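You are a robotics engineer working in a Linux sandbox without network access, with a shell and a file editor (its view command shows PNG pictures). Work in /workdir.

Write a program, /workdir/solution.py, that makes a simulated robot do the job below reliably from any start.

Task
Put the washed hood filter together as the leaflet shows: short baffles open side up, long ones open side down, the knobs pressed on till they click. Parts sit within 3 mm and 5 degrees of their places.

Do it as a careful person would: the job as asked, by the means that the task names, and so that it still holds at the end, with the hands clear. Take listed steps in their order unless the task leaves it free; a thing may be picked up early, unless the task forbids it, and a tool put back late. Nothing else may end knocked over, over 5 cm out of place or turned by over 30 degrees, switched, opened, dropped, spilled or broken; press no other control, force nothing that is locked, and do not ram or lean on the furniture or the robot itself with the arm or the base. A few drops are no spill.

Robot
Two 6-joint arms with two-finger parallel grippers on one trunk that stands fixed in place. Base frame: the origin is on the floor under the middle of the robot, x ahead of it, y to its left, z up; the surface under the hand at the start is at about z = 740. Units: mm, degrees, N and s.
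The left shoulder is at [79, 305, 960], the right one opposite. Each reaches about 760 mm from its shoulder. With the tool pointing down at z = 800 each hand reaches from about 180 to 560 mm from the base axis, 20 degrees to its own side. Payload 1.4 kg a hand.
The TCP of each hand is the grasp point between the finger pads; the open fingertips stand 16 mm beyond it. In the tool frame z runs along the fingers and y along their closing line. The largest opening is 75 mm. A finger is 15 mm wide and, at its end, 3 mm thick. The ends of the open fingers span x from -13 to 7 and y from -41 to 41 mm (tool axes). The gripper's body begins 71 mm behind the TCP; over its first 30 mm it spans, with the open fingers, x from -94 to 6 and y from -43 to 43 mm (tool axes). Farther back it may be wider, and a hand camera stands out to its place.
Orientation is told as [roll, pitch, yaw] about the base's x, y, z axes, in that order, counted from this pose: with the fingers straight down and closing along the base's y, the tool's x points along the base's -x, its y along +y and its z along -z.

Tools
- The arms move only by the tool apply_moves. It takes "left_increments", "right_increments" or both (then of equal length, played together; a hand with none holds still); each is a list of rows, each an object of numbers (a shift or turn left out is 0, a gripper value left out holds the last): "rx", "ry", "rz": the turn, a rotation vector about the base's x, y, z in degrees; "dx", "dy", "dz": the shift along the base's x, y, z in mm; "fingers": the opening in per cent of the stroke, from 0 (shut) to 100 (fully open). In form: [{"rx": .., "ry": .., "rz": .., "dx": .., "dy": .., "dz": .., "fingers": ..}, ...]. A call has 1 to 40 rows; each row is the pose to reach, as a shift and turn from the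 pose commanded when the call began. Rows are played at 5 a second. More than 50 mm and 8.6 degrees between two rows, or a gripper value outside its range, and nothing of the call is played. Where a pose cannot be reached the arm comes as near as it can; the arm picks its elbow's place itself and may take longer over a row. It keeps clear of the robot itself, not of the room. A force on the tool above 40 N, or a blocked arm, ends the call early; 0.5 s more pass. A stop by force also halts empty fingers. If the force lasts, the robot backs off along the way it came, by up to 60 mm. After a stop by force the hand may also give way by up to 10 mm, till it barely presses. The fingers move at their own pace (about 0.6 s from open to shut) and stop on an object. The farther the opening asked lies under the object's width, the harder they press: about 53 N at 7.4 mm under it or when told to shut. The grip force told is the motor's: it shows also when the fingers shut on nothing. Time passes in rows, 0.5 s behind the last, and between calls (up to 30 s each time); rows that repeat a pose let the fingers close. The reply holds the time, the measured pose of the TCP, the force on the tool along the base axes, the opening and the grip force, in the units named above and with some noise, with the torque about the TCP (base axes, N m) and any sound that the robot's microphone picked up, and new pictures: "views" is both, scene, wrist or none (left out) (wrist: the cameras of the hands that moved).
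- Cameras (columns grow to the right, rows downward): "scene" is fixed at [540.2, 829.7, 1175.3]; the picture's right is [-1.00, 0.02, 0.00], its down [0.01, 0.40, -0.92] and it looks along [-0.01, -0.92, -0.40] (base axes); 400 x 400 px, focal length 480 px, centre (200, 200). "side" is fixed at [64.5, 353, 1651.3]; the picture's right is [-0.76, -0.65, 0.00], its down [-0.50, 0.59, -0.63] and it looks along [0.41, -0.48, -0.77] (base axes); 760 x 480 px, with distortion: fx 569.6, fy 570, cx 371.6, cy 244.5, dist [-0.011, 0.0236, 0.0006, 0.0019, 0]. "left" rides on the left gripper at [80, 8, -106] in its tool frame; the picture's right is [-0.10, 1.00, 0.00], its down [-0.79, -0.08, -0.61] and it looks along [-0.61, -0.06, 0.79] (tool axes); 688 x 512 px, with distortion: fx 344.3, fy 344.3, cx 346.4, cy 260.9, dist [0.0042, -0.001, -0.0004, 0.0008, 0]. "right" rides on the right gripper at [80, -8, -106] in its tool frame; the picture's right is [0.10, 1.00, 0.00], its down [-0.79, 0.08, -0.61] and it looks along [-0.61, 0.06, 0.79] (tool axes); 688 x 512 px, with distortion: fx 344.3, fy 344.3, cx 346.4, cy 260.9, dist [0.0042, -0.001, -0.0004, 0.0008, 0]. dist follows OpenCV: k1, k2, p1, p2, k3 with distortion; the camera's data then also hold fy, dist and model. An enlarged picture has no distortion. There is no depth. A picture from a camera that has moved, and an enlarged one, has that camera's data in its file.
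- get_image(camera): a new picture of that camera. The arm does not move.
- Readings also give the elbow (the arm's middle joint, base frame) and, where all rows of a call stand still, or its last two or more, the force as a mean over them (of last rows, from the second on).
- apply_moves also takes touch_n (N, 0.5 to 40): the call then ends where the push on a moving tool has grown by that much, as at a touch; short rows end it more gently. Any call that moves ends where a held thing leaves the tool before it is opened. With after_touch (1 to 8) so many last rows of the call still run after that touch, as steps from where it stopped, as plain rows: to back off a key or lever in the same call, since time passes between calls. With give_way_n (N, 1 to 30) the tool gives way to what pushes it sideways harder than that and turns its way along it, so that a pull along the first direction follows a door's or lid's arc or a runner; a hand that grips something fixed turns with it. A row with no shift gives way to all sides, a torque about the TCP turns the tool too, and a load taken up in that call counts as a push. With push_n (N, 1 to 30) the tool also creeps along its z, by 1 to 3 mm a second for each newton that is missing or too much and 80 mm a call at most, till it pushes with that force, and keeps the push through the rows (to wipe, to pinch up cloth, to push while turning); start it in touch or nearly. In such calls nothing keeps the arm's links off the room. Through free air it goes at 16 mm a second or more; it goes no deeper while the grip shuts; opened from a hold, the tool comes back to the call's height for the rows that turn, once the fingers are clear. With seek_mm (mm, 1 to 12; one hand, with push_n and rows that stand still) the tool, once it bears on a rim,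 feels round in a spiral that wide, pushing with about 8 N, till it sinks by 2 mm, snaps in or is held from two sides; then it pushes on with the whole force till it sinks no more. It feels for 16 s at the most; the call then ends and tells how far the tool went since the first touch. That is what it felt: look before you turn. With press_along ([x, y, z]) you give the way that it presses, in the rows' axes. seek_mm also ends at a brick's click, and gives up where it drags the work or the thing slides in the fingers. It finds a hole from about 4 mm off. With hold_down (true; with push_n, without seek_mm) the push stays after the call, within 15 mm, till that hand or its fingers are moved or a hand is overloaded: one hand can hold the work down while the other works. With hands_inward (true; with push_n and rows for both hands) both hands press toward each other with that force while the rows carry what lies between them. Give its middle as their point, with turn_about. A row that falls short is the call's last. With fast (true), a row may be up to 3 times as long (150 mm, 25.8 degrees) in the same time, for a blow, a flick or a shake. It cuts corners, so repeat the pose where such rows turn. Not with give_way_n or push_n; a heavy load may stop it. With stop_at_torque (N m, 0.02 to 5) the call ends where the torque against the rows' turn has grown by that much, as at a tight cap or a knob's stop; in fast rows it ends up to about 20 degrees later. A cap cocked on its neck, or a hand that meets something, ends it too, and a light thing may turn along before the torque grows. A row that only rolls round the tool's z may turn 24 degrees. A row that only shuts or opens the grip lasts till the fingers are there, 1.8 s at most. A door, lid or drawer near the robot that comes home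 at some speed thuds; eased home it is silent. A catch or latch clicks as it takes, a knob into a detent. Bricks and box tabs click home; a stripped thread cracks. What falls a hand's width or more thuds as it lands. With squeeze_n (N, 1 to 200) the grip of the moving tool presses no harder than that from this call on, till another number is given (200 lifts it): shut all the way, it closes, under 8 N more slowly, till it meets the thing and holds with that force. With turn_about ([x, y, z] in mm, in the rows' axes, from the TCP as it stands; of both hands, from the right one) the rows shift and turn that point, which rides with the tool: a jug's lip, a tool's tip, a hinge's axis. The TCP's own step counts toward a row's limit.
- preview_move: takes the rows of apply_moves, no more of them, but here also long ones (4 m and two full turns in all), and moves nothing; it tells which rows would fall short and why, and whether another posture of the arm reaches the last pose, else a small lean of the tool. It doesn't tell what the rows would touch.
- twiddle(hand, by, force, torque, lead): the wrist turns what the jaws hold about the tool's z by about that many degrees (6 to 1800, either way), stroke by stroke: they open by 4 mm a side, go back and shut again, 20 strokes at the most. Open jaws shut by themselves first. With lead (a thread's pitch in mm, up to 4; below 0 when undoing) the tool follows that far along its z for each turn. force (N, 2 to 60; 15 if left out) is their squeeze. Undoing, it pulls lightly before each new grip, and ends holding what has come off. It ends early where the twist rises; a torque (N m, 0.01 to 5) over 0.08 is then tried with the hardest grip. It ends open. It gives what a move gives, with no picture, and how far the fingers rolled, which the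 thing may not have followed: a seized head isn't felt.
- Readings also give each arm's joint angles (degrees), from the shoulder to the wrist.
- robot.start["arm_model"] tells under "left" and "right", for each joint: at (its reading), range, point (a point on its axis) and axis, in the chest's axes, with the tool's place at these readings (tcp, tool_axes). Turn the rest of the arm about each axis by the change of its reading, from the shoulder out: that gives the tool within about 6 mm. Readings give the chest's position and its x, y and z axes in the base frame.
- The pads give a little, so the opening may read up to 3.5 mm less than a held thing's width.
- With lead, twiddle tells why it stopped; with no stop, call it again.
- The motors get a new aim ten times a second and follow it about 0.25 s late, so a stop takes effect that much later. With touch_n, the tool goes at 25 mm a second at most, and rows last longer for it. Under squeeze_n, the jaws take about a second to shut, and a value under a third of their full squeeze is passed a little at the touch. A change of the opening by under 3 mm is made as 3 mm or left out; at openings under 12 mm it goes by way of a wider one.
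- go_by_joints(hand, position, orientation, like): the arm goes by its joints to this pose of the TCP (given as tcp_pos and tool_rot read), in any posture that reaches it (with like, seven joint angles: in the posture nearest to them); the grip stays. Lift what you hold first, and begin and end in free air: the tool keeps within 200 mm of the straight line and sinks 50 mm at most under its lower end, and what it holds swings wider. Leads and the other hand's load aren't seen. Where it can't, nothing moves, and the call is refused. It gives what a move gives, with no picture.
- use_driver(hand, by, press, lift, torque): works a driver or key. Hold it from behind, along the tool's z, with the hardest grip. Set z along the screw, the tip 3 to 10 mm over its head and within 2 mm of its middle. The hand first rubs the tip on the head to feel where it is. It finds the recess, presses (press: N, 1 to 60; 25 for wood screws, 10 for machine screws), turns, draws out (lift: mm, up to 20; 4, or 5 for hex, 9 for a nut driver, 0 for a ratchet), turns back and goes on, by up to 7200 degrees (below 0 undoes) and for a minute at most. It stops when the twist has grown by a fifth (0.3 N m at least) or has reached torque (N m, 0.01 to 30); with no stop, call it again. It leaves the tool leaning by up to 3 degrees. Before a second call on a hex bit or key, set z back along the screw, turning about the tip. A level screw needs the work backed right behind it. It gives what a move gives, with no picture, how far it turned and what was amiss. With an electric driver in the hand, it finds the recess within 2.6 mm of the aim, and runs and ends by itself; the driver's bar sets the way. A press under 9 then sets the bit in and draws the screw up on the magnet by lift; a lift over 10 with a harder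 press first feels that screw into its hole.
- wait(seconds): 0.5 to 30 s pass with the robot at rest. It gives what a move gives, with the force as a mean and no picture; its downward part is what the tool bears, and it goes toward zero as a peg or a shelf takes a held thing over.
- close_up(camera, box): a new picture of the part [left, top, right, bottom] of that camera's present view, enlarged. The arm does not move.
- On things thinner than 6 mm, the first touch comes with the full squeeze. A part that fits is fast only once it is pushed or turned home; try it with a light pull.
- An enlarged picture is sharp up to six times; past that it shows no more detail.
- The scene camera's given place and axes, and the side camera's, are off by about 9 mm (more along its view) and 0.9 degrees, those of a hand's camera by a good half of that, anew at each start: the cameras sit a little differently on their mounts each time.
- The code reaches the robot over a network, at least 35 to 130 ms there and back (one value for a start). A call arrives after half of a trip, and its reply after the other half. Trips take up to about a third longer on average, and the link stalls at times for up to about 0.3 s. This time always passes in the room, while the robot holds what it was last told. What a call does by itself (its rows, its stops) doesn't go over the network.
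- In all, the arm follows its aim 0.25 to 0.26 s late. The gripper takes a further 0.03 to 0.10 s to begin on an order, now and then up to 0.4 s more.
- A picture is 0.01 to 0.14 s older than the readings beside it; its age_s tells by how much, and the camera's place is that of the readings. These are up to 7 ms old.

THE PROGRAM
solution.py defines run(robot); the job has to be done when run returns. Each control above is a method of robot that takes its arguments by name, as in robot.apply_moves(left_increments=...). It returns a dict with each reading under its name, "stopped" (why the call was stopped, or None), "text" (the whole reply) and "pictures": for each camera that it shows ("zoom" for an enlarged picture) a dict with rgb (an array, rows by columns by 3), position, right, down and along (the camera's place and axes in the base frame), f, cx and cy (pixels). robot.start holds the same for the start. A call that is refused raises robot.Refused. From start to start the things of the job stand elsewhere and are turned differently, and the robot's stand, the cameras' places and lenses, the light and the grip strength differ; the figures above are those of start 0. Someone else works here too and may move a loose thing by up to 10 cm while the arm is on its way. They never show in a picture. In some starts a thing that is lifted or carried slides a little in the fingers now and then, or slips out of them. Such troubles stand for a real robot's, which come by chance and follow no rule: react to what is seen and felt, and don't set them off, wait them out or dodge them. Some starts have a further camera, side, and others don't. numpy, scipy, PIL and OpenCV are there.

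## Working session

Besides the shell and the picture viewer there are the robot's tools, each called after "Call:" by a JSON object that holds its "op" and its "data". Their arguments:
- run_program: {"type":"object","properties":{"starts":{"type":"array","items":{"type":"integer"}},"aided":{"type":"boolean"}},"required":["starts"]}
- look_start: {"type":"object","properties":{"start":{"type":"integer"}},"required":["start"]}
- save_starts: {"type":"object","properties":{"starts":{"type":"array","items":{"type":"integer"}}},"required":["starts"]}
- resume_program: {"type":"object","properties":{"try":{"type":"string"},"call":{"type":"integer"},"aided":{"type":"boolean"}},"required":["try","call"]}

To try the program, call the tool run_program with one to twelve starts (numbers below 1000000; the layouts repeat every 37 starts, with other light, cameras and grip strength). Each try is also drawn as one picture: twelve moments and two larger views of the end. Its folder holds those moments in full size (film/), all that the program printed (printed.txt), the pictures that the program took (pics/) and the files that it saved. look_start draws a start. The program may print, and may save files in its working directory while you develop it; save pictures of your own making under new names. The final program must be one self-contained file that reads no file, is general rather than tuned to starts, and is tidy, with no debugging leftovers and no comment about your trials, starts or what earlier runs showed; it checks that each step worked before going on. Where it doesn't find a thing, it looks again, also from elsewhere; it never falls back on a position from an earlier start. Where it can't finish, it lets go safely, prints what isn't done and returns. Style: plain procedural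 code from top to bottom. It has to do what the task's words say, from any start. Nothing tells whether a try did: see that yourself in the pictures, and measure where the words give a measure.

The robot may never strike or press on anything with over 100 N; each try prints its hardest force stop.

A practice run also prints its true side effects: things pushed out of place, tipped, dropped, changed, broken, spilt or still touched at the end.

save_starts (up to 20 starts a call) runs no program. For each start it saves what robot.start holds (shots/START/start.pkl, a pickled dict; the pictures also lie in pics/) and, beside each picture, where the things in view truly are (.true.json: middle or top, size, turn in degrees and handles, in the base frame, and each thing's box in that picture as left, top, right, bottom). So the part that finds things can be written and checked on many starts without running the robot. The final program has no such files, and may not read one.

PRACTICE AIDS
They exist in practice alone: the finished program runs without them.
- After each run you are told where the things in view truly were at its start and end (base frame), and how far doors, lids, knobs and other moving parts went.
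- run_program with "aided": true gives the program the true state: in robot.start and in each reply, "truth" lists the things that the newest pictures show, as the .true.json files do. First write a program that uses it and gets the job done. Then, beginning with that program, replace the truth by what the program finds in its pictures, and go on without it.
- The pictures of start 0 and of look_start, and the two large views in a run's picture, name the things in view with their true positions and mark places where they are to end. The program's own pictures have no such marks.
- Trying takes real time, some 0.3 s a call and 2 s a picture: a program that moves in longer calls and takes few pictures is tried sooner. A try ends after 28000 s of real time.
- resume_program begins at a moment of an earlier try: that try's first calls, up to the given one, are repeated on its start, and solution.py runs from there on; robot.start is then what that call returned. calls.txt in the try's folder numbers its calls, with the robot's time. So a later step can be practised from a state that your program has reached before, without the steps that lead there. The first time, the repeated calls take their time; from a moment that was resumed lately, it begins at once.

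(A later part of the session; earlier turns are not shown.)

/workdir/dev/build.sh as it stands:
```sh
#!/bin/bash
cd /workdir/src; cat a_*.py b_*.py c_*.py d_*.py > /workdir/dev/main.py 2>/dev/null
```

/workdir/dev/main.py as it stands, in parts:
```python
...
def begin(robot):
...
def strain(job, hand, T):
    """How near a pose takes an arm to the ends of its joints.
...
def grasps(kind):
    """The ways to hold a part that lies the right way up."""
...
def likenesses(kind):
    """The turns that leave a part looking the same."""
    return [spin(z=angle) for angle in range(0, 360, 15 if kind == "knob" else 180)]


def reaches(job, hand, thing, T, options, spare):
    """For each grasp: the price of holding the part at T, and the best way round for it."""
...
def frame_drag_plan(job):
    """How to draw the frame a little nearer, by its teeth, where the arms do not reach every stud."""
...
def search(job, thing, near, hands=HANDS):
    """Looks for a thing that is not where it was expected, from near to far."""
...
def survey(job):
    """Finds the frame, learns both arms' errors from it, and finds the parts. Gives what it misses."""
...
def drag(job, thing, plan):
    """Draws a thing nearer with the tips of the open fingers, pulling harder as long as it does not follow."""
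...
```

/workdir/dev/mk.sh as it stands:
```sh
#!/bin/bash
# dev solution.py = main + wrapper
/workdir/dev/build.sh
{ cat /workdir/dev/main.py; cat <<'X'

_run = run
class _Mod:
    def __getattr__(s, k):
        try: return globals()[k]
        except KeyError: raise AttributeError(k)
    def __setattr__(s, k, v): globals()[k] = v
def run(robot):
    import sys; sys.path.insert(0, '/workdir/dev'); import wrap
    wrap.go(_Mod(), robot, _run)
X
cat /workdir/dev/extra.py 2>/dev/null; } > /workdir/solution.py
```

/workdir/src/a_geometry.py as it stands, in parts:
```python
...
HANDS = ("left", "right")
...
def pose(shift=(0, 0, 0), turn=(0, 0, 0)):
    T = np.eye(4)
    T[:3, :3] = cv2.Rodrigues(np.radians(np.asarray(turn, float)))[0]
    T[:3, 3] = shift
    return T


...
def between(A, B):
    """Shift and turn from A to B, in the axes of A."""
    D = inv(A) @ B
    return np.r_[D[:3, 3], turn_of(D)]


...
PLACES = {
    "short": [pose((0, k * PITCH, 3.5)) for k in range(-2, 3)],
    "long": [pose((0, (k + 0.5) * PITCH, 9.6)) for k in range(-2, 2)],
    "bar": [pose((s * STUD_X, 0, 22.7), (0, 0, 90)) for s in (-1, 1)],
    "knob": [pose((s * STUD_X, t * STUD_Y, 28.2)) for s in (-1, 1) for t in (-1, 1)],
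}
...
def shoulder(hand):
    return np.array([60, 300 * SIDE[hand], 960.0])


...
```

```bash
cd /workdir; grep -n "PITCH\|PLACES" src/a_geometry.py src/b_*.py | head -30; sed -n '/^def frame_shape/,/^def /p' src/a_geometry.py; grep -n "def covers" -A8 src/*.py; ls runs 2>/dev/null | tail -5; ls -d */ | head -20; cat dev/wrap.py | head -80; cat dev/sl.py
```

```text
src/a_geometry.py:21:PITCH = 52.06       # from one baffle to the next
src/a_geometry.py:140:        for y in PITCH * np.arange(-1.5, 2):
src/a_geometry.py:188:PLACES = {
src/a_geometry.py:189:    "short": [pose((0, k * PITCH, 3.5)) for k in range(-2, 3)],
src/a_geometry.py:190:    "long": [pose((0, (k + 0.5) * PITCH, 9.6)) for k in range(-2, 2)],
src/b_vision.py:250:    kinds = ["frame"] + [kind for kind, places in PLACES.items() for _ in places]
src/b_vision.py:432:    for kind in PLACES:
src/b_w_find.py:185:    level += [thing.pose] + [job.frame.pose @ place for place in PLACES[kind]]
def frame_shape():
    solids = []
    for s in (-1, 1):
        rail = (-79.4, 79.4, s * 121.8, s * 142)
        wall = (s * 97.3, s * 100.5, -122.1, 122.1)
        solids += [block((*rail, 0), (*rail, 14.8), (-79.4, 79.4, s * 123.7, s * 140.3, 18.3)),
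                   block((*wall, 0), (*wall, 16), (s * 98, s * 99.8, -122.1, 122.1, 19.2)),
                   box(s * 64.1, s * 98, -122.1, 122.1, 0, 3.5),
                   box(s * 81.3, s * 98, -122.1, 122.1, 1, 7.2)]
        for t in (-1, 1):
            solids += [box(s * 79.4, s * 100.5, t * 122.1, t * 142, 0, 22.7),
                       lathe(pose((s * STUD_X, t * STUD_Y, 0)), (2.95, 20), (2.95, 37), (1.95, 38))]
        for y in PITCH * np.arange(-1.5, 2):
            tooth = (s * 66.1, s * 81.1, y - 8.2, y + 8.2)
            seat = (s * 81.7, s * 97.5, y - 14.3, y + 14.3)
            solids += [block((*tooth, 1), (*tooth, 11.1), (s * 66.1, s * 81.1, y - 5.4, y + 5.4, 16)),
                       block((*seat, 2), (*seat, 17.1), (s * 82.7, s * 96, y - 11.9, y + 11.9, 21))]
    return shape(solids, 4)


def channel(half, web):
src/b_vision.py:339:def covers(job, thing, point, margin=8):
src/b_vision.py-340-    """Whether a point lies over or under a thing that stands upright."""
src/b_vision.py-341-    T = where(job, thing)
src/b_vision.py-342-    return bool((np.abs(apply(inv(T), (*point[:2], T[2, 3]))[:2]) < thing.form.high[:2] + margin).all())
src/b_vision.py-343-
src/b_vision.py-344-
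src/b_vision.py-345-def listen(job, reply):
src/b_vision.py-346-    job.heard += "".join(line for line in reply["text"].splitlines() if line.startswith("heard"))
src/b_vision.py-347-    return reply
039_start31
039_start32
039_start33
039_start34
039_start35
dev/
pics/
runs/
shots/
src/
start0/
"""dev wrapper: logs calls, tracks and plans"""
import sys, pickle, time, traceback, numpy as np, cv2
np.set_printoptions(precision=1,suppress=True,linewidth=200)
class Proxy:
    def __init__(s,robot,log):
        s.r=robot; s.start=robot.start; s.Refused=robot.Refused; s.log=log; s.n=0; s.keep('start',{},robot.start)
    def keep(s,name,kw,r):
        d=dict(r); d['pictures']={c:{**p,'rgb':cv2.imencode('.png',p['rgb'],[cv2.IMWRITE_PNG_COMPRESSION,1])[1]} for c,p in (r.get('pictures') or {}).items() if c in('left','right','zoom')}
        s.log['calls'].append((name,kw,d))
    def __getattr__(s,name):
        def f(**kw):
            if s.n>s.log.get('cap',900): raise SystemError('call cap')
            t0=time.time(); cutk=None
            if name=='apply_moves' and s.log.get('drop') is not None:
                (key,rows),=kw.items(); u=s.log.pop('drop'); cutk=int(min(len(rows),4+u*(len(rows)-2))); w=s.log['calls'][-1][2][key.split('_')[0]+'_width']
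                kw={key:[dict(x,fingers=(w+22)/.75) if i>=cutk-2 else x for i,x in enumerate(rows[:cutk])]}; s.r.apply_moves(**kw); s.log['say'](f"   INJECT row {cutk} of {len(rows)}"); kw={key:[{'fingers':0}]}
            r=getattr(s.r,name)(**kw)
            if cutk: r=dict(r,stopped='injected: the held thing left the tool')
            s.log.setdefault('dt',[]).append((name,time.time()-t0,r.get('t'))); s.n+=1; s.keep(name,kw,r)
            if r.get('stopped'): s.log['say'](f"   STOP {r['stopped']}")
            for l in r.get('text','').splitlines():
                if not l.startswith(('stops so far','stopped in','left_','right_','chest','t:','taken','left joints','right joints')) and l.strip(): s.log['say']('   TEXT '+l[:260]); continue
                if 'sound' in l.lower() or 'click' in l.lower() or 'thud' in l.lower(): s.log['say']('   HEARD '+l[:150])
            return r
        return f
def instrument(m,log,robot):
    say=log['say']; G={}
    def wrap(name,before=None,after=None):
        f=getattr(m,name,None)
        if f is None: return
        def g(*a,**k):
            if before: before(*a,**k)
            r=f(*a,**k)
            if after: after(r,*a,**k)
            return r
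        setattr(m,name,g)
    nm=lambda job,t:f"{t.kind}{[i for i,x in enumerate(job.things) if x is t][0]}"
    wrap('begin',after=lambda r,*a:log.__setitem__('job',r))
    wrap('fit',after=lambda r,shot,form,T,prior,screens=():G.update(fit=(r,T,prior,screens)))
    def tr(r,job,shot,thing,found=None,*a,**k):
        f,T,prior,scr=G['fit']; f=found or f; d=m.between(T,f.pose)
        log['tracks'].append(dict(call=robot.n,kind=thing.kind,name=nm(job,thing),T0=T,T=f.pose,score=f.score,ok=r,prior=prior,cov=f.covariance,held=thing.holder if thing.holder in m.HANDS else None,hand=shot.hand,scr=[(s,p,g) for s,p,g in scr],world=m.where(job,thing),frame=job.frame.pose,state=job.state.copy()))
        if f.score>0 or thing is not job.frame: say(f"     #{len(log['tracks'])-1} {shot.hand[0]} {nm(job,thing)}{'*' if thing.holder in m.HANDS else ''} {'ok' if r else 'NO'} {f.score:.2f} {d if found is None else 'new'}")
    wrap('track',after=tr)
    def snap(r,job,hand): log.setdefault('snaps',{})[robot.n]=pickle.dumps(dict(things=[{k:v for k,v in vars(t).items() if k!='form'} for t in job.things],state=job.state,cov=np.float32(job.covariance) if any(t.lost for t in job.things) else None))
    wrap('photo',after=snap)
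    def st(r,job,hand,T,*a,**k): say(f"    settle n={robot.n-G['n']} {m.between(T,m.tool(job,hand))[:3]@T[:3,:3].T}")
    wrap('settle',lambda *a,**k:G.update(n=robot.n),st)
    def gdesc(g): return f"g={g[:3,3]} z={g[:3,2]*10}"
    inframe=lambda job,t:m.between(job.frame.pose,m.where(job,t))
    wrap('pick',lambda job,t,p:say(f" pick {p.hand} {nm(job,t)} at {m.where(job,t)[:3,3]} up={m.where(job,t)[2,2]:.2f} {gdesc(p.grasp)} price {p.price:.1f}"),lambda r,job,t,p:say(f"  picked {r} w={job.reply[p.hand+'_width']}"))
    for n in('put_in','put_by'): wrap(n,lambda job,t,p,*a,n=n:say(f" {n} {nm(job,t)} to {(a[0] if a else p.goal)[:3,3]}"),lambda r,job,t,p,*a:say(f"  put {inframe(job,t)} lost={t.lost} holder={t.holder}"))
    def lu(r,job,t,p,goal,h,*a): say(f"   lined {r} "+str(m.between(m.raised(job.frame.pose@goal,h),m.where(job,t)))+" sd "+str(np.sqrt(np.diag(job.covariance)[t.slot])))
    wrap('line_up',after=lu)
    rnd=np.random.default_rng(int(abs(robot.start['left_tcp_pos'][0])*10)+getattr(m,'SEED',0))
    def inj(r,job,t,p):
        if r and G.get('dropped') is not t and rnd.random()<getattr(m,'DROP',{}).get(t.kind,0): log['drop']=rnd.random()**.7; G['dropped']=t
    wrap('pick',after=inj)
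    off=lambda job,hand,T:(m.tool(job,hand)-T)[:3,3]
    wrap('lower',after=lambda r,job,hand,T,*a:say(f"   lowered {r} {off(job,hand,T)} F={job.reply[hand+'_wrist_force']}"))
    wrap('press_on',after=lambda r,job,hand,T,*a:say(f"   pressed {r} {off(job,hand,T)} F={job.reply[hand+'_wrist_force']}"))
    def mv(r,job,hand,P,opening=None,force=None):
        if force is not None: say(f"    force {np.array(force)} at {m.tool(job,hand)[:3,3]} off {off(job,hand,P[-1])} F={job.reply[hand+'_wrist_force']}")
        elif np.max(np.abs(job.arms[hand].trim))>1.75: say(f"    TRIM {hand} {job.arms[hand].trim}")
    wrap('move',after=mv)
    def wr(r,job,t,T):
        if np.abs(r-T).max()>.01: say(f"    TILT {m.between(T,r)}")
    wrap('within_reach',after=wr)
    wrap('drag',lambda job,t,p:say(f" drag {p.hand} {nm(job,t)} at {t.pose[:3,3]} by {p.pull} price {p.price:.1f}"))
    wrap('search',lambda job,t,near,*a:say(f" SEARCH {nm(job,t)} near {near}"),lambda r,job,t,*a:say(f"  FOUND {r} {m.between(np.eye(4),m.where(job,t)) if r else ''}"))
    wrap('fill',lambda job,k,P,*a:say(f"FILL {k} {P[:3,3]} t={job.reply['t']:.0f}"),lambda r,*a:log['res'].append(bool(r)))
    wrap('review',after=lambda r,job,k:say(f"REVIEW {k} {r} "+' '.join(str(m.between(t.place,t.pose)[:3]) for t in job.things if t.kind==k and t.place is not None)))
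    wrap('survey',after=lambda r,job:say(f"SURVEY {len(r)} "+' '.join(f"{t.kind[0]}{t.pose[:2,3].round()}" for t in m.known(job))))
def go(m,robot,entry=None):
    log=dict(calls=[],tracks=[],res=[]); out=open('trace.txt','w',buffering=1); t0=time.time()
    px=None
    log['say']=lambda s:print(f"{px.n if px else 0:4d} {s}",file=out)
    px=Proxy(robot,log); instrument(m,log,px)
    try: (entry or m.run)(px)
    except Exception: log['say'](traceback.format_exc()); print(traceback.format_exc()[-600:])
# empty against filled slots at the review photos: edge score and merit
import os; os.environ['OMP_NUM_THREADS']='1'; os.environ['OPENBLAS_NUM_THREADS']='1'
from dbg import *
import dbg,sys,re,glob,copy
cv2.setNumThreads(1)
def restore(run,n):
    L=load(run); job=L['job']; s=pickle.loads(L['snaps'][n]); k=n
    while 'left_tcp_pos' not in L['calls'][k][2]: k-=1
    job.reply=L['calls'][k][2]
    for t,d in zip(job.things,s['things']): vars(t).update(d); t.form=m.SHAPES[t.kind]
    job.state=s['state'].copy()
    if s['cov'] is not None: job.covariance=np.float64(s['cov'])
    hand=L['calls'][n][1]['camera']; shot=m.shot_of(picture(L,n),list(getattr(job.arms[hand],'casts',[]))); shot.hand=hand
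    fr=[u for u in L['tracks'] if u['call']==n and u['kind']=='frame']
    if fr and fr[0]['ok']: job.frame.pose=m.camera(job,hand)@fr[0]['T']; job.arms[hand].clarity=fr[0]['score']+.03
    return job,shot
def test(job,shot,th,T):
    keep=dict(vars(th)); th.lost=True; th.refuted=[]; shot.explained*=0
    m.take_stock(job,shot,th.kind); prior=np.diag(np.square([1.5,1.5,1.5,2,1.2,.7]))
    f=m.fit(shot,th.form,m.inv(shot.eye)@T,prior,shot.screens); cl=job.arms[shot.hand].clarity
    r=(f.score/cl,m.merit(job,shot,th,f)/cl); vars(th).update(keep); return r
def one(run):
    out=[]
    for l in open(f'/workdir/runs/{run}/trace.txt'):
        k=re.match(r' *(\d+) REVIEW (short|long) True',l)
        if not k: continue
        job,shot=restore(run,int(k[1])); kind=k[2]; nxt={'short':'long','long':'bar'}[kind]
        for th in job.things:
            if th.kind==kind: out.append((kind,'full',*test(job,shot,th,m.where(job,th)),run,k[1]))
        th=next(t for t in job.things if t.kind==nxt)
        for P in m.PLACES[nxt]: out.append((nxt,'empty',*test(job,shot,th,job.frame.pose@P),run,k[1]))
    dbg._L.clear(); return out
if __name__=='__main__':
    import multiprocessing as mp
    runs=[os.path.basename(d) for p in sys.argv[1:] for d in sorted(glob.glob(f'/workdir/runs/{p}*'))]
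    with mp.Pool(2) as P: R=sum(P.map(one,runs,1),[])
    for key in sorted({r[:2] for r in R}):
        v=[r for r in R if r[:2]==key]; print(key,len(v),'score',np.percentile([r[2] for r in v],[0,5,50,95,100]),'merit',np.percentile([r[3] for r in v],[0,5,50,95,100]))
        v.sort(key=lambda r:r[3]*(1 if key[1]=='full' else -1)); print('    ',[(round(r[2],2),round(r[3],2),*r[4:]) for r in v[:3]])
```

```bash
cd /workdir; cp dev/extra.py dev/extra_res.py; cat > dev/extra.py <<'X'
def _prices(job):
    say=job.robot.log['say']
    knob=[t for t in job.things if t.kind=='knob'][0]
    say(f"FRAME {between(np.eye(4),job.frame.pose)} moved {between(job.frame.home,job.frame.pose)}")
    for P in PLACES['knob']:
        T=job.frame.pose@P
        for h in HANDS:
            d=norm((T[:3,3]-shoulder(h))[:2])
            if d<730 and d>600:
                say(f"  {h} {T[:2,3]} d={d:.0f} strain {np.array([min(strain(job,h,T@S@g.pose) for S in likenesses('knob')) for g in grasps('knob')])} reach {np.array([p for p,_ in reaches(job,h,knob,T,grasps('knob'),14)])}")
def _run(robot):
    job=begin(robot); survey(job); _prices(job)
    for _ in range(4):
        plan = frame_drag_plan(job)
        if not plan.pull.any(): break
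        drag(job, job.frame, plan)
        search(job, job.frame, job.frame.pose[:3, 3]); _prices(job)
X
dev/mk.sh; sed -n 1,30p src/a_geometry.py; sed -n 186,200p src/a_geometry.py; grep -n "def finger_solids" -A14 src/*.py; grep -n "def leaning" -A5 src/*.py
```

```text
"""Puts the hood filter together: short baffles, long baffles, clamp bars, knobs.

The hand cameras fit edge models of the frame and the parts. A Kalman filter turns these fits into
the poses of the things and into a correction of each arm's readings. Parts that one arm cannot
carry all the way are set down where the other arm reaches them. Units: mm, degrees, N.
"""
from itertools import product
from types import SimpleNamespace as Record

import cv2
import numpy as np
from numpy.linalg import inv, norm
from scipy.spatial import ConvexHull

HANDS = ("left", "right")
SIDE = {"left": 1, "right": -1}
OTHER = {"left": "right", "right": "left"}
NAMES = {"frame": "filter frame", "short": "short baffle", "long": "long baffle", "bar": "clamp bar", "knob": "knob"}
BAFFLES = ("short", "long")
REST_Z = 744.0      # things on the trays and on the mat stand at this height
PITCH = 52.06       # from one baffle to the next
STUD_X, STUD_Y = 88.7, 132.2
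WEB = {"short": 0, "long": 11.45}   # the height at which a baffle's flat side begins


# ---------------------------------------------------------------- poses

def pose(shift=(0, 0, 0), turn=(0, 0, 0)):
    T = np.eye(4)
    T[:3, :3] = cv2.Rodrigues(np.radians(np.asarray(turn, float)))[0]

# Where the parts belong, in the frame's axes and in the order of the leaflet.
PLACES = {
    "short": [pose((0, k * PITCH, 3.5)) for k in range(-2, 3)],
    "long": [pose((0, (k + 0.5) * PITCH, 9.6)) for k in range(-2, 2)],
    "bar": [pose((s * STUD_X, 0, 22.7), (0, 0, 90)) for s in (-1, 1)],
    "knob": [pose((s * STUD_X, t * STUD_Y, 28.2)) for s in (-1, 1) for t in (-1, 1)],
}

# The turns by which a fallen part comes to lie on its side or its back.
TIPPED = {
    "frame": [],
    "short": [spin(x=roll) for roll in (-90, 90, 180)],
    "long": [spin(x=roll) for roll in (-90, 90, 180)],
    "bar": [spin(x=roll) for roll in (-102, 102)],
src/a_geometry.py:162:def finger_solids(width):
src/a_geometry.py-163-    """The outer ends of the fingers, in the tool's axes."""
src/a_geometry.py-164-    corners = [(6, 0, 16), (-6.5, 0, 16), (6, 1.9, 16), (-6.5, 1.9, 16),
src/a_geometry.py-165-               (6.5, 1.8, -40), (6.5, 15.4, -40), (-54.8, 1.8, -40), (-54.8, 1.9, -40)]
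src/a_geometry.py-166-    return [solid([(x, s * (width / 2 + y), z) for x, y, z in corners]) for s in (-1, 1)]
src/a_geometry.py-167-
src/a_geometry.py-168-
src/a_geometry.py-169-def hand_solids(width):
src/a_geometry.py-170-    """A generous outline of the gripper, in the tool's axes."""
src/a_geometry.py-171-    corners = [(7, 0, 16), (-8, 0, 16), (7, 3, 16), (-8, 3, 16),
src/a_geometry.py-172-               (7, 0, -71), (7, 28, -71), (-94, 0, -71), (-94, 10, -71)]
src/a_geometry.py-173-    fingers = [solid([(x, s * (width / 2 + y), z) for x, y, z in corners]) for s in (-1, 1)]
src/a_geometry.py-174-    return fingers + [box(-94, 8, -55, 55, -105, -60), box(-80, -8, -36, 36, -240, -100)]
src/a_geometry.py-175-
src/a_geometry.py-176-
src/a_geometry.py:65:def leaning(lean):
src/a_geometry.py-66-    """The tool pointing down, its fingers leaning toward +x and closing along y."""
src/a_geometry.py-67-    return spin(y=180 - lean)
src/a_geometry.py-68-
src/a_geometry.py-69-
src/a_geometry.py-70-# ---------------------------------------------------------------- shapes
```

Call:
{"op": "run_program", "data": {"starts": [29,33], "aided": true}}

```text
start 29: the program ran to its end; ended at 203 s after 102 calls; force stops 0; side effects: none; picture: runs/040_start29/film.png
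truly, at the start (base frame, mm): filter frame middle [652.0, -66.0, 763.0], turned 94.0 degrees; short baffle middle [427.0, 303.0, 750.0], turned -4.0 degrees; short baffle middle [490.0, 302.0, 750.0], turned -6.0 degrees; short baffle middle [553.0, 292.0, 750.0], turned -4.0 degrees; short baffle middle [616.0, 290.0, 750.0], turned -6.0 degrees; short baffle middle [678.0, 281.0, 750.0], turned -4.0 degrees; long baffle middle [509.0, -432.0, 750.0], turned 10.0 degrees; long baffle middle [570.0, -416.0, 750.0], turned 12.0 degrees; long baffle middle [633.0, -409.0, 750.0], turned 10.0 degrees; long baffle middle [694.0, -393.0, 750.0], turned 12.0 degrees; clamp bar middle [396.0, -68.0, 762.0], turned -89.0 degrees; clamp bar middle [444.0, -67.0, 762.0], turned -89.0 degrees; black snap knob middle [432.0, -362.0, 754.0], turned -79.0 degrees; black snap knob middle [442.0, -415.0, 754.0], turned -79.0 degrees; black snap knob middle [451.0, -468.0, 754.0], turned -79.0 degrees; black snap knob middle [461.0, -521.0, 754.0], turned -79.0 degrees
truly, at the end (base frame, mm): filter frame middle [624.0, -60.0, 763.0], turned 93.0 degrees; short baffle middle [427.0, 303.0, 750.0], turned -4.0 degrees; short baffle middle [490.0, 302.0, 750.0], turned -6.0 degrees; short baffle middle [553.0, 292.0, 750.0], turned -4.0 degrees; short baffle middle [616.0, 290.0, 750.0], turned -6.0 degrees; short baffle middle [678.0, 281.0, 750.0], turned -4.0 degrees; long baffle middle [509.0, -432.0, 750.0], turned 10.0 degrees; long baffle middle [570.0, -416.0, 750.0], turned 12.0 degrees; long baffle middle [633.0, -409.0, 750.0], turned 10.0 degrees; long baffle middle [694.0, -393.0, 750.0], turned 12.0 degrees; clamp bar middle [396.0, -68.0, 762.0], turned -89.0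 degrees; clamp bar middle [444.0, -67.0, 762.0], turned -89.0 degrees; black snap knob middle [432.0, -362.0, 754.0], turned -79.0 degrees; black snap knob middle [442.0, -415.0, 754.0], turned -79.0 degrees; black snap knob middle [451.0, -468.0, 754.0], turned -79.0 degrees; black snap knob middle [461.0, -521.0, 754.0], turned -79.0 degrees
res  calls 102 real 282 in calls 197 cpu 85

start 33: the program ran to its end; ended at 148 s after 64 calls; force stops 0; side effects: none; picture: runs/040_start33/film.png
truly, at the start (base frame, mm): filter frame middle [643.0, 20.0, 763.0], turned -84.0 degrees; short baffle middle [426.0, 368.0, 750.0], turned -3.0 degrees; short baffle middle [489.0, 368.0, 750.0], turned -5.0 degrees; short baffle middle [552.0, 359.0, 750.0], turned -3.0 degrees; short baffle middle [615.0, 359.0, 750.0], turned -5.0 degrees; short baffle middle [677.0, 350.0, 750.0], turned -3.0 degrees; long baffle middle [483.0, -325.0, 750.0], turned -1.0 degrees; long baffle middle [546.0, -321.0, 750.0], turned 1.0 degrees; long baffle middle [609.0, -325.0, 750.0], turned -1.0 degrees; long baffle middle [672.0, -321.0, 750.0], turned 1.0 degrees; clamp bar middle [411.0, 0.0, 762.0], turned -90.0 degrees; clamp bar middle [459.0, 0.0, 762.0], turned -90.0 degrees; black snap knob middle [420.0, -241.0, 754.0], turned -90.0 degrees; black snap knob middle [420.0, -295.0, 754.0], turned -90.0 degrees; black snap knob middle [420.0, -349.0, 754.0], turned -90.0 degrees; black snap knob middle [420.0, -403.0, 754.0], turned -90.0 degrees
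truly, at the end (base frame, mm): filter frame middle [612.0, 11.0, 763.0], turned -81.0 degrees; short baffle middle [426.0, 368.0, 750.0], turned -3.0 degrees; short baffle middle [489.0, 368.0, 750.0], turned -5.0 degrees; short baffle middle [552.0, 359.0, 750.0], turned -3.0 degrees; short baffle middle [615.0, 359.0, 750.0], turned -5.0 degrees; short baffle middle [677.0, 350.0, 750.0], turned -3.0 degrees; long baffle middle [483.0, -325.0, 750.0], turned -1.0 degrees; long baffle middle [546.0, -321.0, 750.0], turned 1.0 degrees; long baffle middle [609.0, -325.0, 750.0], turned -1.0 degrees; long baffle middle [672.0, -321.0, 750.0], turned 1.0 degrees; clamp bar middle [411.0, 0.0, 762.0], turned -90.0 degrees; clamp bar middle [459.0, 0.0, 762.0], turned -90.0 degrees; black snap knob middle [420.0, -241.0, 754.0], turned -90.0 degrees; black snap knob middle [420.0, -295.0, 754.0], turned -90.0 degrees; black snap knob middle [420.0, -349.0, 754.0], turned -90.0 degrees; black snap knob middle [420.0, -403.0, 754.0], turned -90.0 degrees
res  calls 64 real 207 in calls 138 cpu 70
```

```bash
cd /workdir; for s in 29 33; do echo == $s; grep -v "^ *[0-9]* *#" runs/040_start$s/trace.txt | cut -c1-230 | tail -75; done; cat dev/dbg.py | head -30
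```

```text
== 29
  26   right [ 755.4 -192.2] d=704 strain [inf inf inf inf inf inf 1.2] reach [inf inf inf inf inf inf 2.5]
  26   left [739.8  71.8] d=717 strain [inf inf inf inf inf inf inf] reach [inf inf inf inf inf inf inf]
  26  drag right frame0 at [658.8 -65.5 743.4] by [-37.9  -2.2  -0. ] price 1.2
  30     settle n=2 [0.8 0.4 0.3]
  34     settle n=3 [ 0.4 -1.  -0.3]
  37     force [-4.  -0.2 -0. ] at [589.  -69.2 771.5] off [8.9 2.7 5.7] F=[-4.9, -6.5, 0.6]
  38     force [-8.  -0.5 -0. ] at [586.8 -68.2 772. ] off [9.7 3.8 6.2] F=[8.1, 0.4, 1.5]
  39     force [-12.   -0.7  -0. ] at [584.2 -67.9 770.4] off [9.2 4.3 4.6] F=[2.3, -4.8, 3.4]
  40     force [-16.   -0.9  -0. ] at [582.4 -67.1 770.2] off [10.   5.3  4.4] F=[10.6, -1.0, 4.9]
  41    STOP stopped in row 2 (right hand): the arm was blocked (hand on something outside); the commanded pose is now the measured one
  41     force [-20.   -1.2  -0. ] at [589.7 -64.8 776.4] off [18.9  7.7 10.6] F=[0.9, -0.3, -0.2]
  42     force [0 0 0] at [584.  -65.2 774.6] off [-5.6 -0.4 -1.9] F=[7.9, 2.9, -2.2]
  43  SEARCH frame0 near [653.  -67.9 743.3]
  44     TRIM right [ 0.2  0.1 -1.1 -1.8 -1.1 -0.2]
  45   FOUND True [653.7 -67.2 743.8  -0.1   0.4   2.8]
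  45 FRAME [653.7 -67.2 743.8  -0.1   0.4   2.8] moved [-5.3 -1.4  0.4 -0.   0.  -0.6]
  45   left [ 571.7 -203.5] d=718 strain [inf inf inf inf inf inf inf] reach [inf inf inf inf inf inf inf]
  45   right [558.8  60.6] d=615 strain [inf inf 1.8 0.3 0.2 0.2 0.1] reach [inf inf inf 0.3 0.3 0.3 0.3]
  45   right [ 748.9 -194.8] d=697 strain [inf inf inf inf inf inf 0.6] reach [inf inf inf inf inf inf 1.1]
  45   left [736.   69.2] d=714 strain [inf inf inf inf inf inf inf] reach [inf inf inf inf inf inf inf]
  45  drag right frame0 at [653.7 -67.2 743.8] by [-30.   -1.5  -0. ] price 1.1
  50     settle n=3 [-1.  -1.3 -0.7]
  54     settle n=3 [0.8 0.2 1.5]
  56     TRIM right [ 0.3 -0.1 -0.1  1.8  0.6  0.2]
  57     force [-4.  -0.2 -0. ] at [584.7 -67.8 770.3] off [10.4  2.7  3.9] F=[5.4, 0.2, 0.2]
  58     force [-8.  -0.4 -0. ] at [583.1 -67.7 769.9] off [10.3  2.9  3.4] F=[9.3, -0.7, 2.4]
  59     force [-12.   -0.6  -0. ] at [579.1 -66.3 769.7] off [7.9 4.4 3.3] F=[10.3, 0.5, 1.7]
  60     force [-16.   -0.8  -0. ] at [575.6 -64.7 770.1] off [8.2 6.2 3.7] F=[10.4, -0.7, 2.3]
  61    STOP stopped in row 2 (right hand): the arm was blocked (hand on something outside); the commanded pose is now the measured one
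  61     force [-20.  -1.  -0.] at [578.9 -62.  775.5] off [15.1  9.   9.1] F=[-0.2, 0.3, 0.2]
  62     force [0 0 0] at [573.9 -61.8 773.7] off [-5.   0.2 -1.9] F=[1.9, 0.4, -1.7]
  63  SEARCH frame0 near [646.2 -67.  744.1]
  65   FOUND True [642.9 -65.6 744.2  -0.1   0.4   2.5]
  65 FRAME [642.9 -65.6 744.2  -0.1   0.4   2.5] moved [-15.9   0.8   0.8  -0.1  -0.   -0.9]
  65   left [ 560.2 -201.5] d=708 strain [inf inf inf inf inf inf inf] reach [inf inf inf inf inf inf inf]
  65   right [548.8  62.7] d=609 strain [inf inf 0.8 0.2 0.2 0.2 0.1] reach [inf inf 2.1 0.3 0.3 0.3 0.3]
  65   right [ 737.4 -193.8] d=686 strain [inf inf inf inf inf 1.  0.4] reach [inf inf inf inf inf 2.  0.7]
  65   left [726.   70.4] d=704 strain [inf inf inf inf inf inf inf] reach [inf inf inf inf inf inf inf]
  65  drag right frame0 at [642.9 -65.6 744.2] by [-20.   -0.9  -0. ] price 1.1
  69     settle n=2 [ 1.  -0.5  0.1]
  71     settle n=1 [-0.6  0.3 -0.3]
  74     force [-4.  -0.2 -0. ] at [573.9 -65.8 771.8] off [10.6  2.1  5.4] F=[1.1, -1.0, 1.9]
  75     force [-8.  -0.3 -0. ] at [572.6 -64.3 771.1] off [10.6  3.6  4.8] F=[12.3, 1.4, 1.3]
  76     force [-12.   -0.5  -0. ] at [571.  -63.8 770.1] off [10.3  4.2  3.8] F=[9.1, 0.4, 2.6]
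  77     force [-16.   -0.7  -0. ] at [569.3 -62.5 769.5] off [10.1  5.6  3.2] F=[7.6, -3.1, 5.1]
  78    STOP stopped in row 2 (right hand): the arm was blocked (hand on something outside); the commanded pose is now the measured one
  78     force [-20.   -0.9  -0. ] at [575.6 -60.3 775.3] off [18.   7.8  9. ] F=[0.3, 0.3, -0.2]
  79     force [0 0 0] at [570.2 -60.5 775.2] off [-5.4 -0.2 -0. ] F=[10.9, 4.0, -3.2]
  80  SEARCH frame0 near [639.9 -64.4 743.9]
  81     TRIM right [ 0.  -0.2 -0.3 -1.8 -0.8 -0.1]
  82   FOUND True [640.1 -65.  744.   -0.1   0.5   2.3]
  82 FRAME [640.1 -65.  744.   -0.1   0.5   2.3] moved [-18.7   1.6   0.5  -0.    0.1  -1. ]
  82   left [ 557.1 -200.7] d=706 strain [inf inf inf inf inf inf inf] reach [inf inf inf inf inf inf inf]
  82   right [546.3  63.5] d=607 strain [inf inf 0.7 0.2 0.2 0.1 0.1] reach [inf inf 1.6 0.3 0.3 0.3 0.3]
  82   right [ 734.4 -193.4] d=683 strain [inf inf inf inf inf 0.7 0.3] reach [inf inf inf inf inf 1.3 0.6]
  82   left [723.6  70.7] d=702 strain [inf inf inf inf inf inf inf] reach [inf inf inf inf inf inf inf]
  82  drag right frame0 at [640.1 -65.  744. ] by [-20.   -0.8  -0. ] price 1.1
  87     settle n=3 [3.9 1.3 2.5]
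  90     settle n=2 [ 0.9  0.2 -0. ]
  93     TRIM right [ 0.5 -0.1  1.   1.8  0.3  0.4]
  94     force [-4.  -0.2 -0. ] at [570.  -66.4 770.9] off [10.7  1.5  4.7] F=[0.9, -2.0, 2.5]
  95     force [-8.  -0.3 -0. ] at [567.9 -66.1 770.3] off [9.8 1.9 4.1] F=[0.3, -3.7, 2.9]
  96     force [-12.   -0.5  -0. ] at [566.4 -64.9 769.7] off [10.4  3.2  3.4] F=[3.4, -6.0, 5.2]
  97     force [-16.   -0.7  -0. ] at [563.8 -63.1 770. ] off [9.3 5.  3.8] F=[10.9, -2.3, 5.1]
  98    STOP stopped in row 2 (right hand): the arm was blocked (hand on something outside); the commanded pose is now the measured one
  98     force [-20.   -0.8  -0. ] at [569.6 -61.3 776. ] off [17.6  6.9  9.8] F=[1.0, 0.3, 0.3]
  99     force [0 0 0] at [563.8 -61.5 773.2] off [-5.7 -0.2 -2.8] F=[-1.4, -2.3, 0.3]
 100  SEARCH frame0 near [634.4 -64.9 743.8]
 101     TRIM right [ 0.1 -0.3 -0.1 -1.8 -1.1 -0.1]
 102   FOUND True [632.6 -63.3 743.9  -0.1   0.5   2.4]
 102 FRAME [632.6 -63.3 743.9  -0.1   0.5   2.4] moved [-26.1   3.8   0.3   0.    0.1  -1. ]
 102   left [ 549.8 -199. ] d=699 strain [inf inf inf inf inf inf 6.3] reach [inf inf inf inf inf inf inf]
 102   right [538.7  65.1] d=602 strain [inf inf 0.5 0.2 0.2 0.1 0.1] reach [inf inf 0.9 0.3 0.3 0.2 0.3]
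 102   right [ 727.  -191.6] d=676 strain [inf inf inf inf 7.8 0.5 0.3] reach [inf inf inf inf inf 0.7 0.5]
 102   left [715.9  72.5] d=694 strain [inf inf inf inf inf inf 1.8] reach [inf inf inf inf inf inf 3.8]
== 33
   0  SEARCH frame0 near [550   0]
   3   FOUND True [637.2   7.1 744.   -0.   -0.    3.1]
  26 SURVEY 0 f[639.  27.] s[418. 373.] s[543. 365.] s[668. 358.] s[606. 366.] s[481. 373.] l[ 669. -315.] l[ 481. -319.] l[ 544. -315.] l[ 606. -319.] b[455.   5.] b[407.   5.] k[ 418. -290.] k[ 418. -236.] k[ 418. -344.] k[ 418.
  26 FRAME [638.6  26.5 743.2  -0.1   0.5   6.3] moved [ 0. -0.  0.  0.  0.  0.]
  26   left [ 565.1 -114.5] d=653 strain [inf inf inf inf 0.7 0.3 0.2] reach [inf inf inf inf 1.2 1.1 0.5]
  26   right [536.2 148.3] d=654 strain [inf inf inf inf 3.8 0.4 0.3] reach [inf inf inf inf inf 1.  0.5]
  26   right [741.5 -95.1] d=712 strain [inf inf inf inf inf inf inf] reach [inf inf inf inf inf inf inf]
  26   left [712.6 167.7] d=666 strain [inf inf inf inf 5.  0.5 0.3] reach [inf inf inf inf inf 0.6 0.4]
  26  drag left frame0 at [638.6  26.5 743.2] by [-37.8  -4.2  -0. ] price 1.8
  31     settle n=2 [ 0.3 -0.1 -1.4]
  33     settle n=1 [-0.1  0.2  0.8]
  37     force [-4.  -0.4 -0. ] at [565.1  16.5 772.1] off [ 8.4 -2.9  6.4] F=[9.2, -0.7, 0.6]
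  38     force [-8.  -0.9 -0. ] at [558.1  12.2 773. ] off [ 5.4 -6.8  7.2] F=[13.8, -3.2, 0.4]
  39     force [-8.  -0.9 -0. ] at [553.2  10.1 773.2] off [ 7.8 -8.1  7.4] F=[9.8, -1.0, 1.4]
  40     force [-8.  -0.9 -0. ] at [547.7   8.2 774.2] off [ 7.4 -9.4  8.4] F=[10.7, -1.3, 2.2]
  41     force [-8.  -0.9 -0. ] at [535.7  -0.6 774.4] off [  1.  -17.5   8.6] F=[7.8, -2.0, 3.6]
  42     force [0 0 0] at [537.4   1.2 775.8] off [1.8 1.7 1.4] F=[-2.0, 2.8, -0.6]
  43     TRIM left [-0.7 -0.3  1.1  1.8 -1.5  0.2]
  43  SEARCH frame0 near [600.3  24.5 743.8]
  45   FOUND True [620.9  23.3 742.9  -0.1   0.6   7.9]
  45 FRAME [620.9  23.3 742.9  -0.1   0.6   7.9] moved [-18.   -1.2  -0.4  -0.    0.2   1.6]
  45   left [ 551.5 -119.8] d=646 strain [inf inf inf inf 0.5 0.3 0.2] reach [inf inf inf inf 0.7 0.8 0.5]
  45   right [515.1 142.1] d=634 strain [inf inf inf inf 0.4 0.3 0.2] reach [inf inf inf inf 0.6 0.5 0.4]
  45   right [727.2 -95.3] d=698 strain [inf inf inf inf inf inf inf] reach [inf inf inf inf inf inf inf]
  45   left [690.8 166.6] d=645 strain [inf inf inf inf 0.4 0.2 0.2] reach [inf inf inf inf 0.6 0.3 0.3]
  45  drag left frame0 at [620.9  23.3 742.9] by [-19.8  -2.8  -0. ] price 1.4
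  50     settle n=3 [0.1 0.3 0.1]
  54     settle n=3 [-0.3  0.5  0.6]
  57     force [-4.  -0.6 -0. ] at [549.7   7.7 771.4] off [ 7.6 -3.2  5.7] F=[13.3, -5.2, -1.1]
  58     force [-4.  -0.6 -0. ] at [546.5   7.1 771.2] off [ 9.3 -3.2  5.5] F=[6.8, -1.5, -0.5]
  59     force [-7.9 -1.1 -0. ] at [541.5   3.4 772.1] off [ 7.5 -6.4  6.3] F=[4.0, 5.2, 0.8]
  60     force [-7.9 -1.1 -0. ] at [535.9  -0.1 773.8] off [ 7.3 -9.1  8.1] F=[9.5, 0.0, 1.7]
  61     force [0 0 0] at [538.2   3.2 775.9] off [2.3 3.3 2.1] F=[-1.5, 1.7, -3.0]
  62  SEARCH frame0 near [600.9  19.1 743.7]
  64   FOUND True [609.1  20.4 743.3  -0.1   0.6   9.2]
  64 FRAME [609.1  20.4 743.3  -0.1   0.6   9.2] moved [-30.1  -2.9  -0.2  -0.    0.1   2.9]
  64   left [ 543.  -124.3] d=643 strain [ inf  inf  inf 20.1  0.4  0.2  0.2] reach [inf inf inf inf 0.6 0.6 0.5]
  64   right [500.6 136.7] d=620 strain [inf inf inf 0.7 0.3 0.2 0.2] reach [inf inf inf 1.6 0.4 0.4 0.3]
  64   right [718.1 -95.9] d=689 strain [inf inf inf inf inf inf 8.1] reach [inf inf inf inf inf inf inf]
  64   left [675.7 165.1] d=630 strain [inf inf inf 0.7 0.3 0.2 0.2] reach [inf inf inf 1.4 0.3 0.2 0.2]
import main as m, numpy as np, cv2, pickle, time
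np.set_printoptions(precision=2,suppress=True,linewidth=170)
_so=m.shot_of; m.shot_of=lambda p,c=None:_so(p,[] if c is None else c)
def draw(shot,items,scale=1,gamma=1):
    im=np.uint8(255*np.clip(shot.rgb[:,:,::-1]/255,0,1)**gamma); im=cv2.resize(im,None,fx=scale,fy=scale,interpolation=cv2.INTER_CUBIC)
    for form,T,scr,col in items:
        i=m.visible(shot,form,T,scr); u=m.pixels(shot,m.apply(T,form.points[i]))
        for q in (u+.5)*scale-.5: cv2.circle(im,(int(q[0]*16),int(q[1]*16)),9,col,-1,cv2.LINE_AA,4)
    return im
def grid(ims,n,name='/workdir/dev/m.png'):
    ims=list(ims)
    while len(ims)%n: ims.append(ims[0]*0)
    cv2.imwrite(name,np.vstack([np.hstack(ims[i:i+n]) for i in range(0,len(ims),n)]))
_L={}
def load(run):
    if run not in _L: _L[run]=pickle.load(open(f'/workdir/runs/{run}/log.pkl','rb'))
    return _L[run]
def picture(L,n):
    p=dict(list(L['calls'][n][2]['pictures'].values())[0]); p['rgb']=cv2.imdecode(p['rgb'],1); return p
def show(run,ids,crop=None,scale=1,n=2,gamma=.8,both=True,flip=True):
    ims=[]
    for i in ids:
        r,i=i if isinstance(i,tuple) else (run,i)
        L=load(r); t=L['tracks'][i]; shot=m.shot_of(picture(L,t['call'])); items=[]
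        for u in L['tracks']:
            if u['call']==t['call'] and (u is t or both and u['ok']): items.append((m.SHAPES[u['kind']],u['T'],u['scr'],(0,255,0) if u is t else (255,255,0)))
        im=draw(shot,items,scale,gamma)
        if crop: im=im[int(crop[1]*scale):int(crop[3]*scale),int(crop[0]*scale):int(crop[2]*scale)]
        if flip: im=im[::-1,::-1].copy()
        cv2.putText(im,f"#{i} {t['score']:.2f}",(5,18),0,.6,(0,255,255),2); ims.append(im)
```

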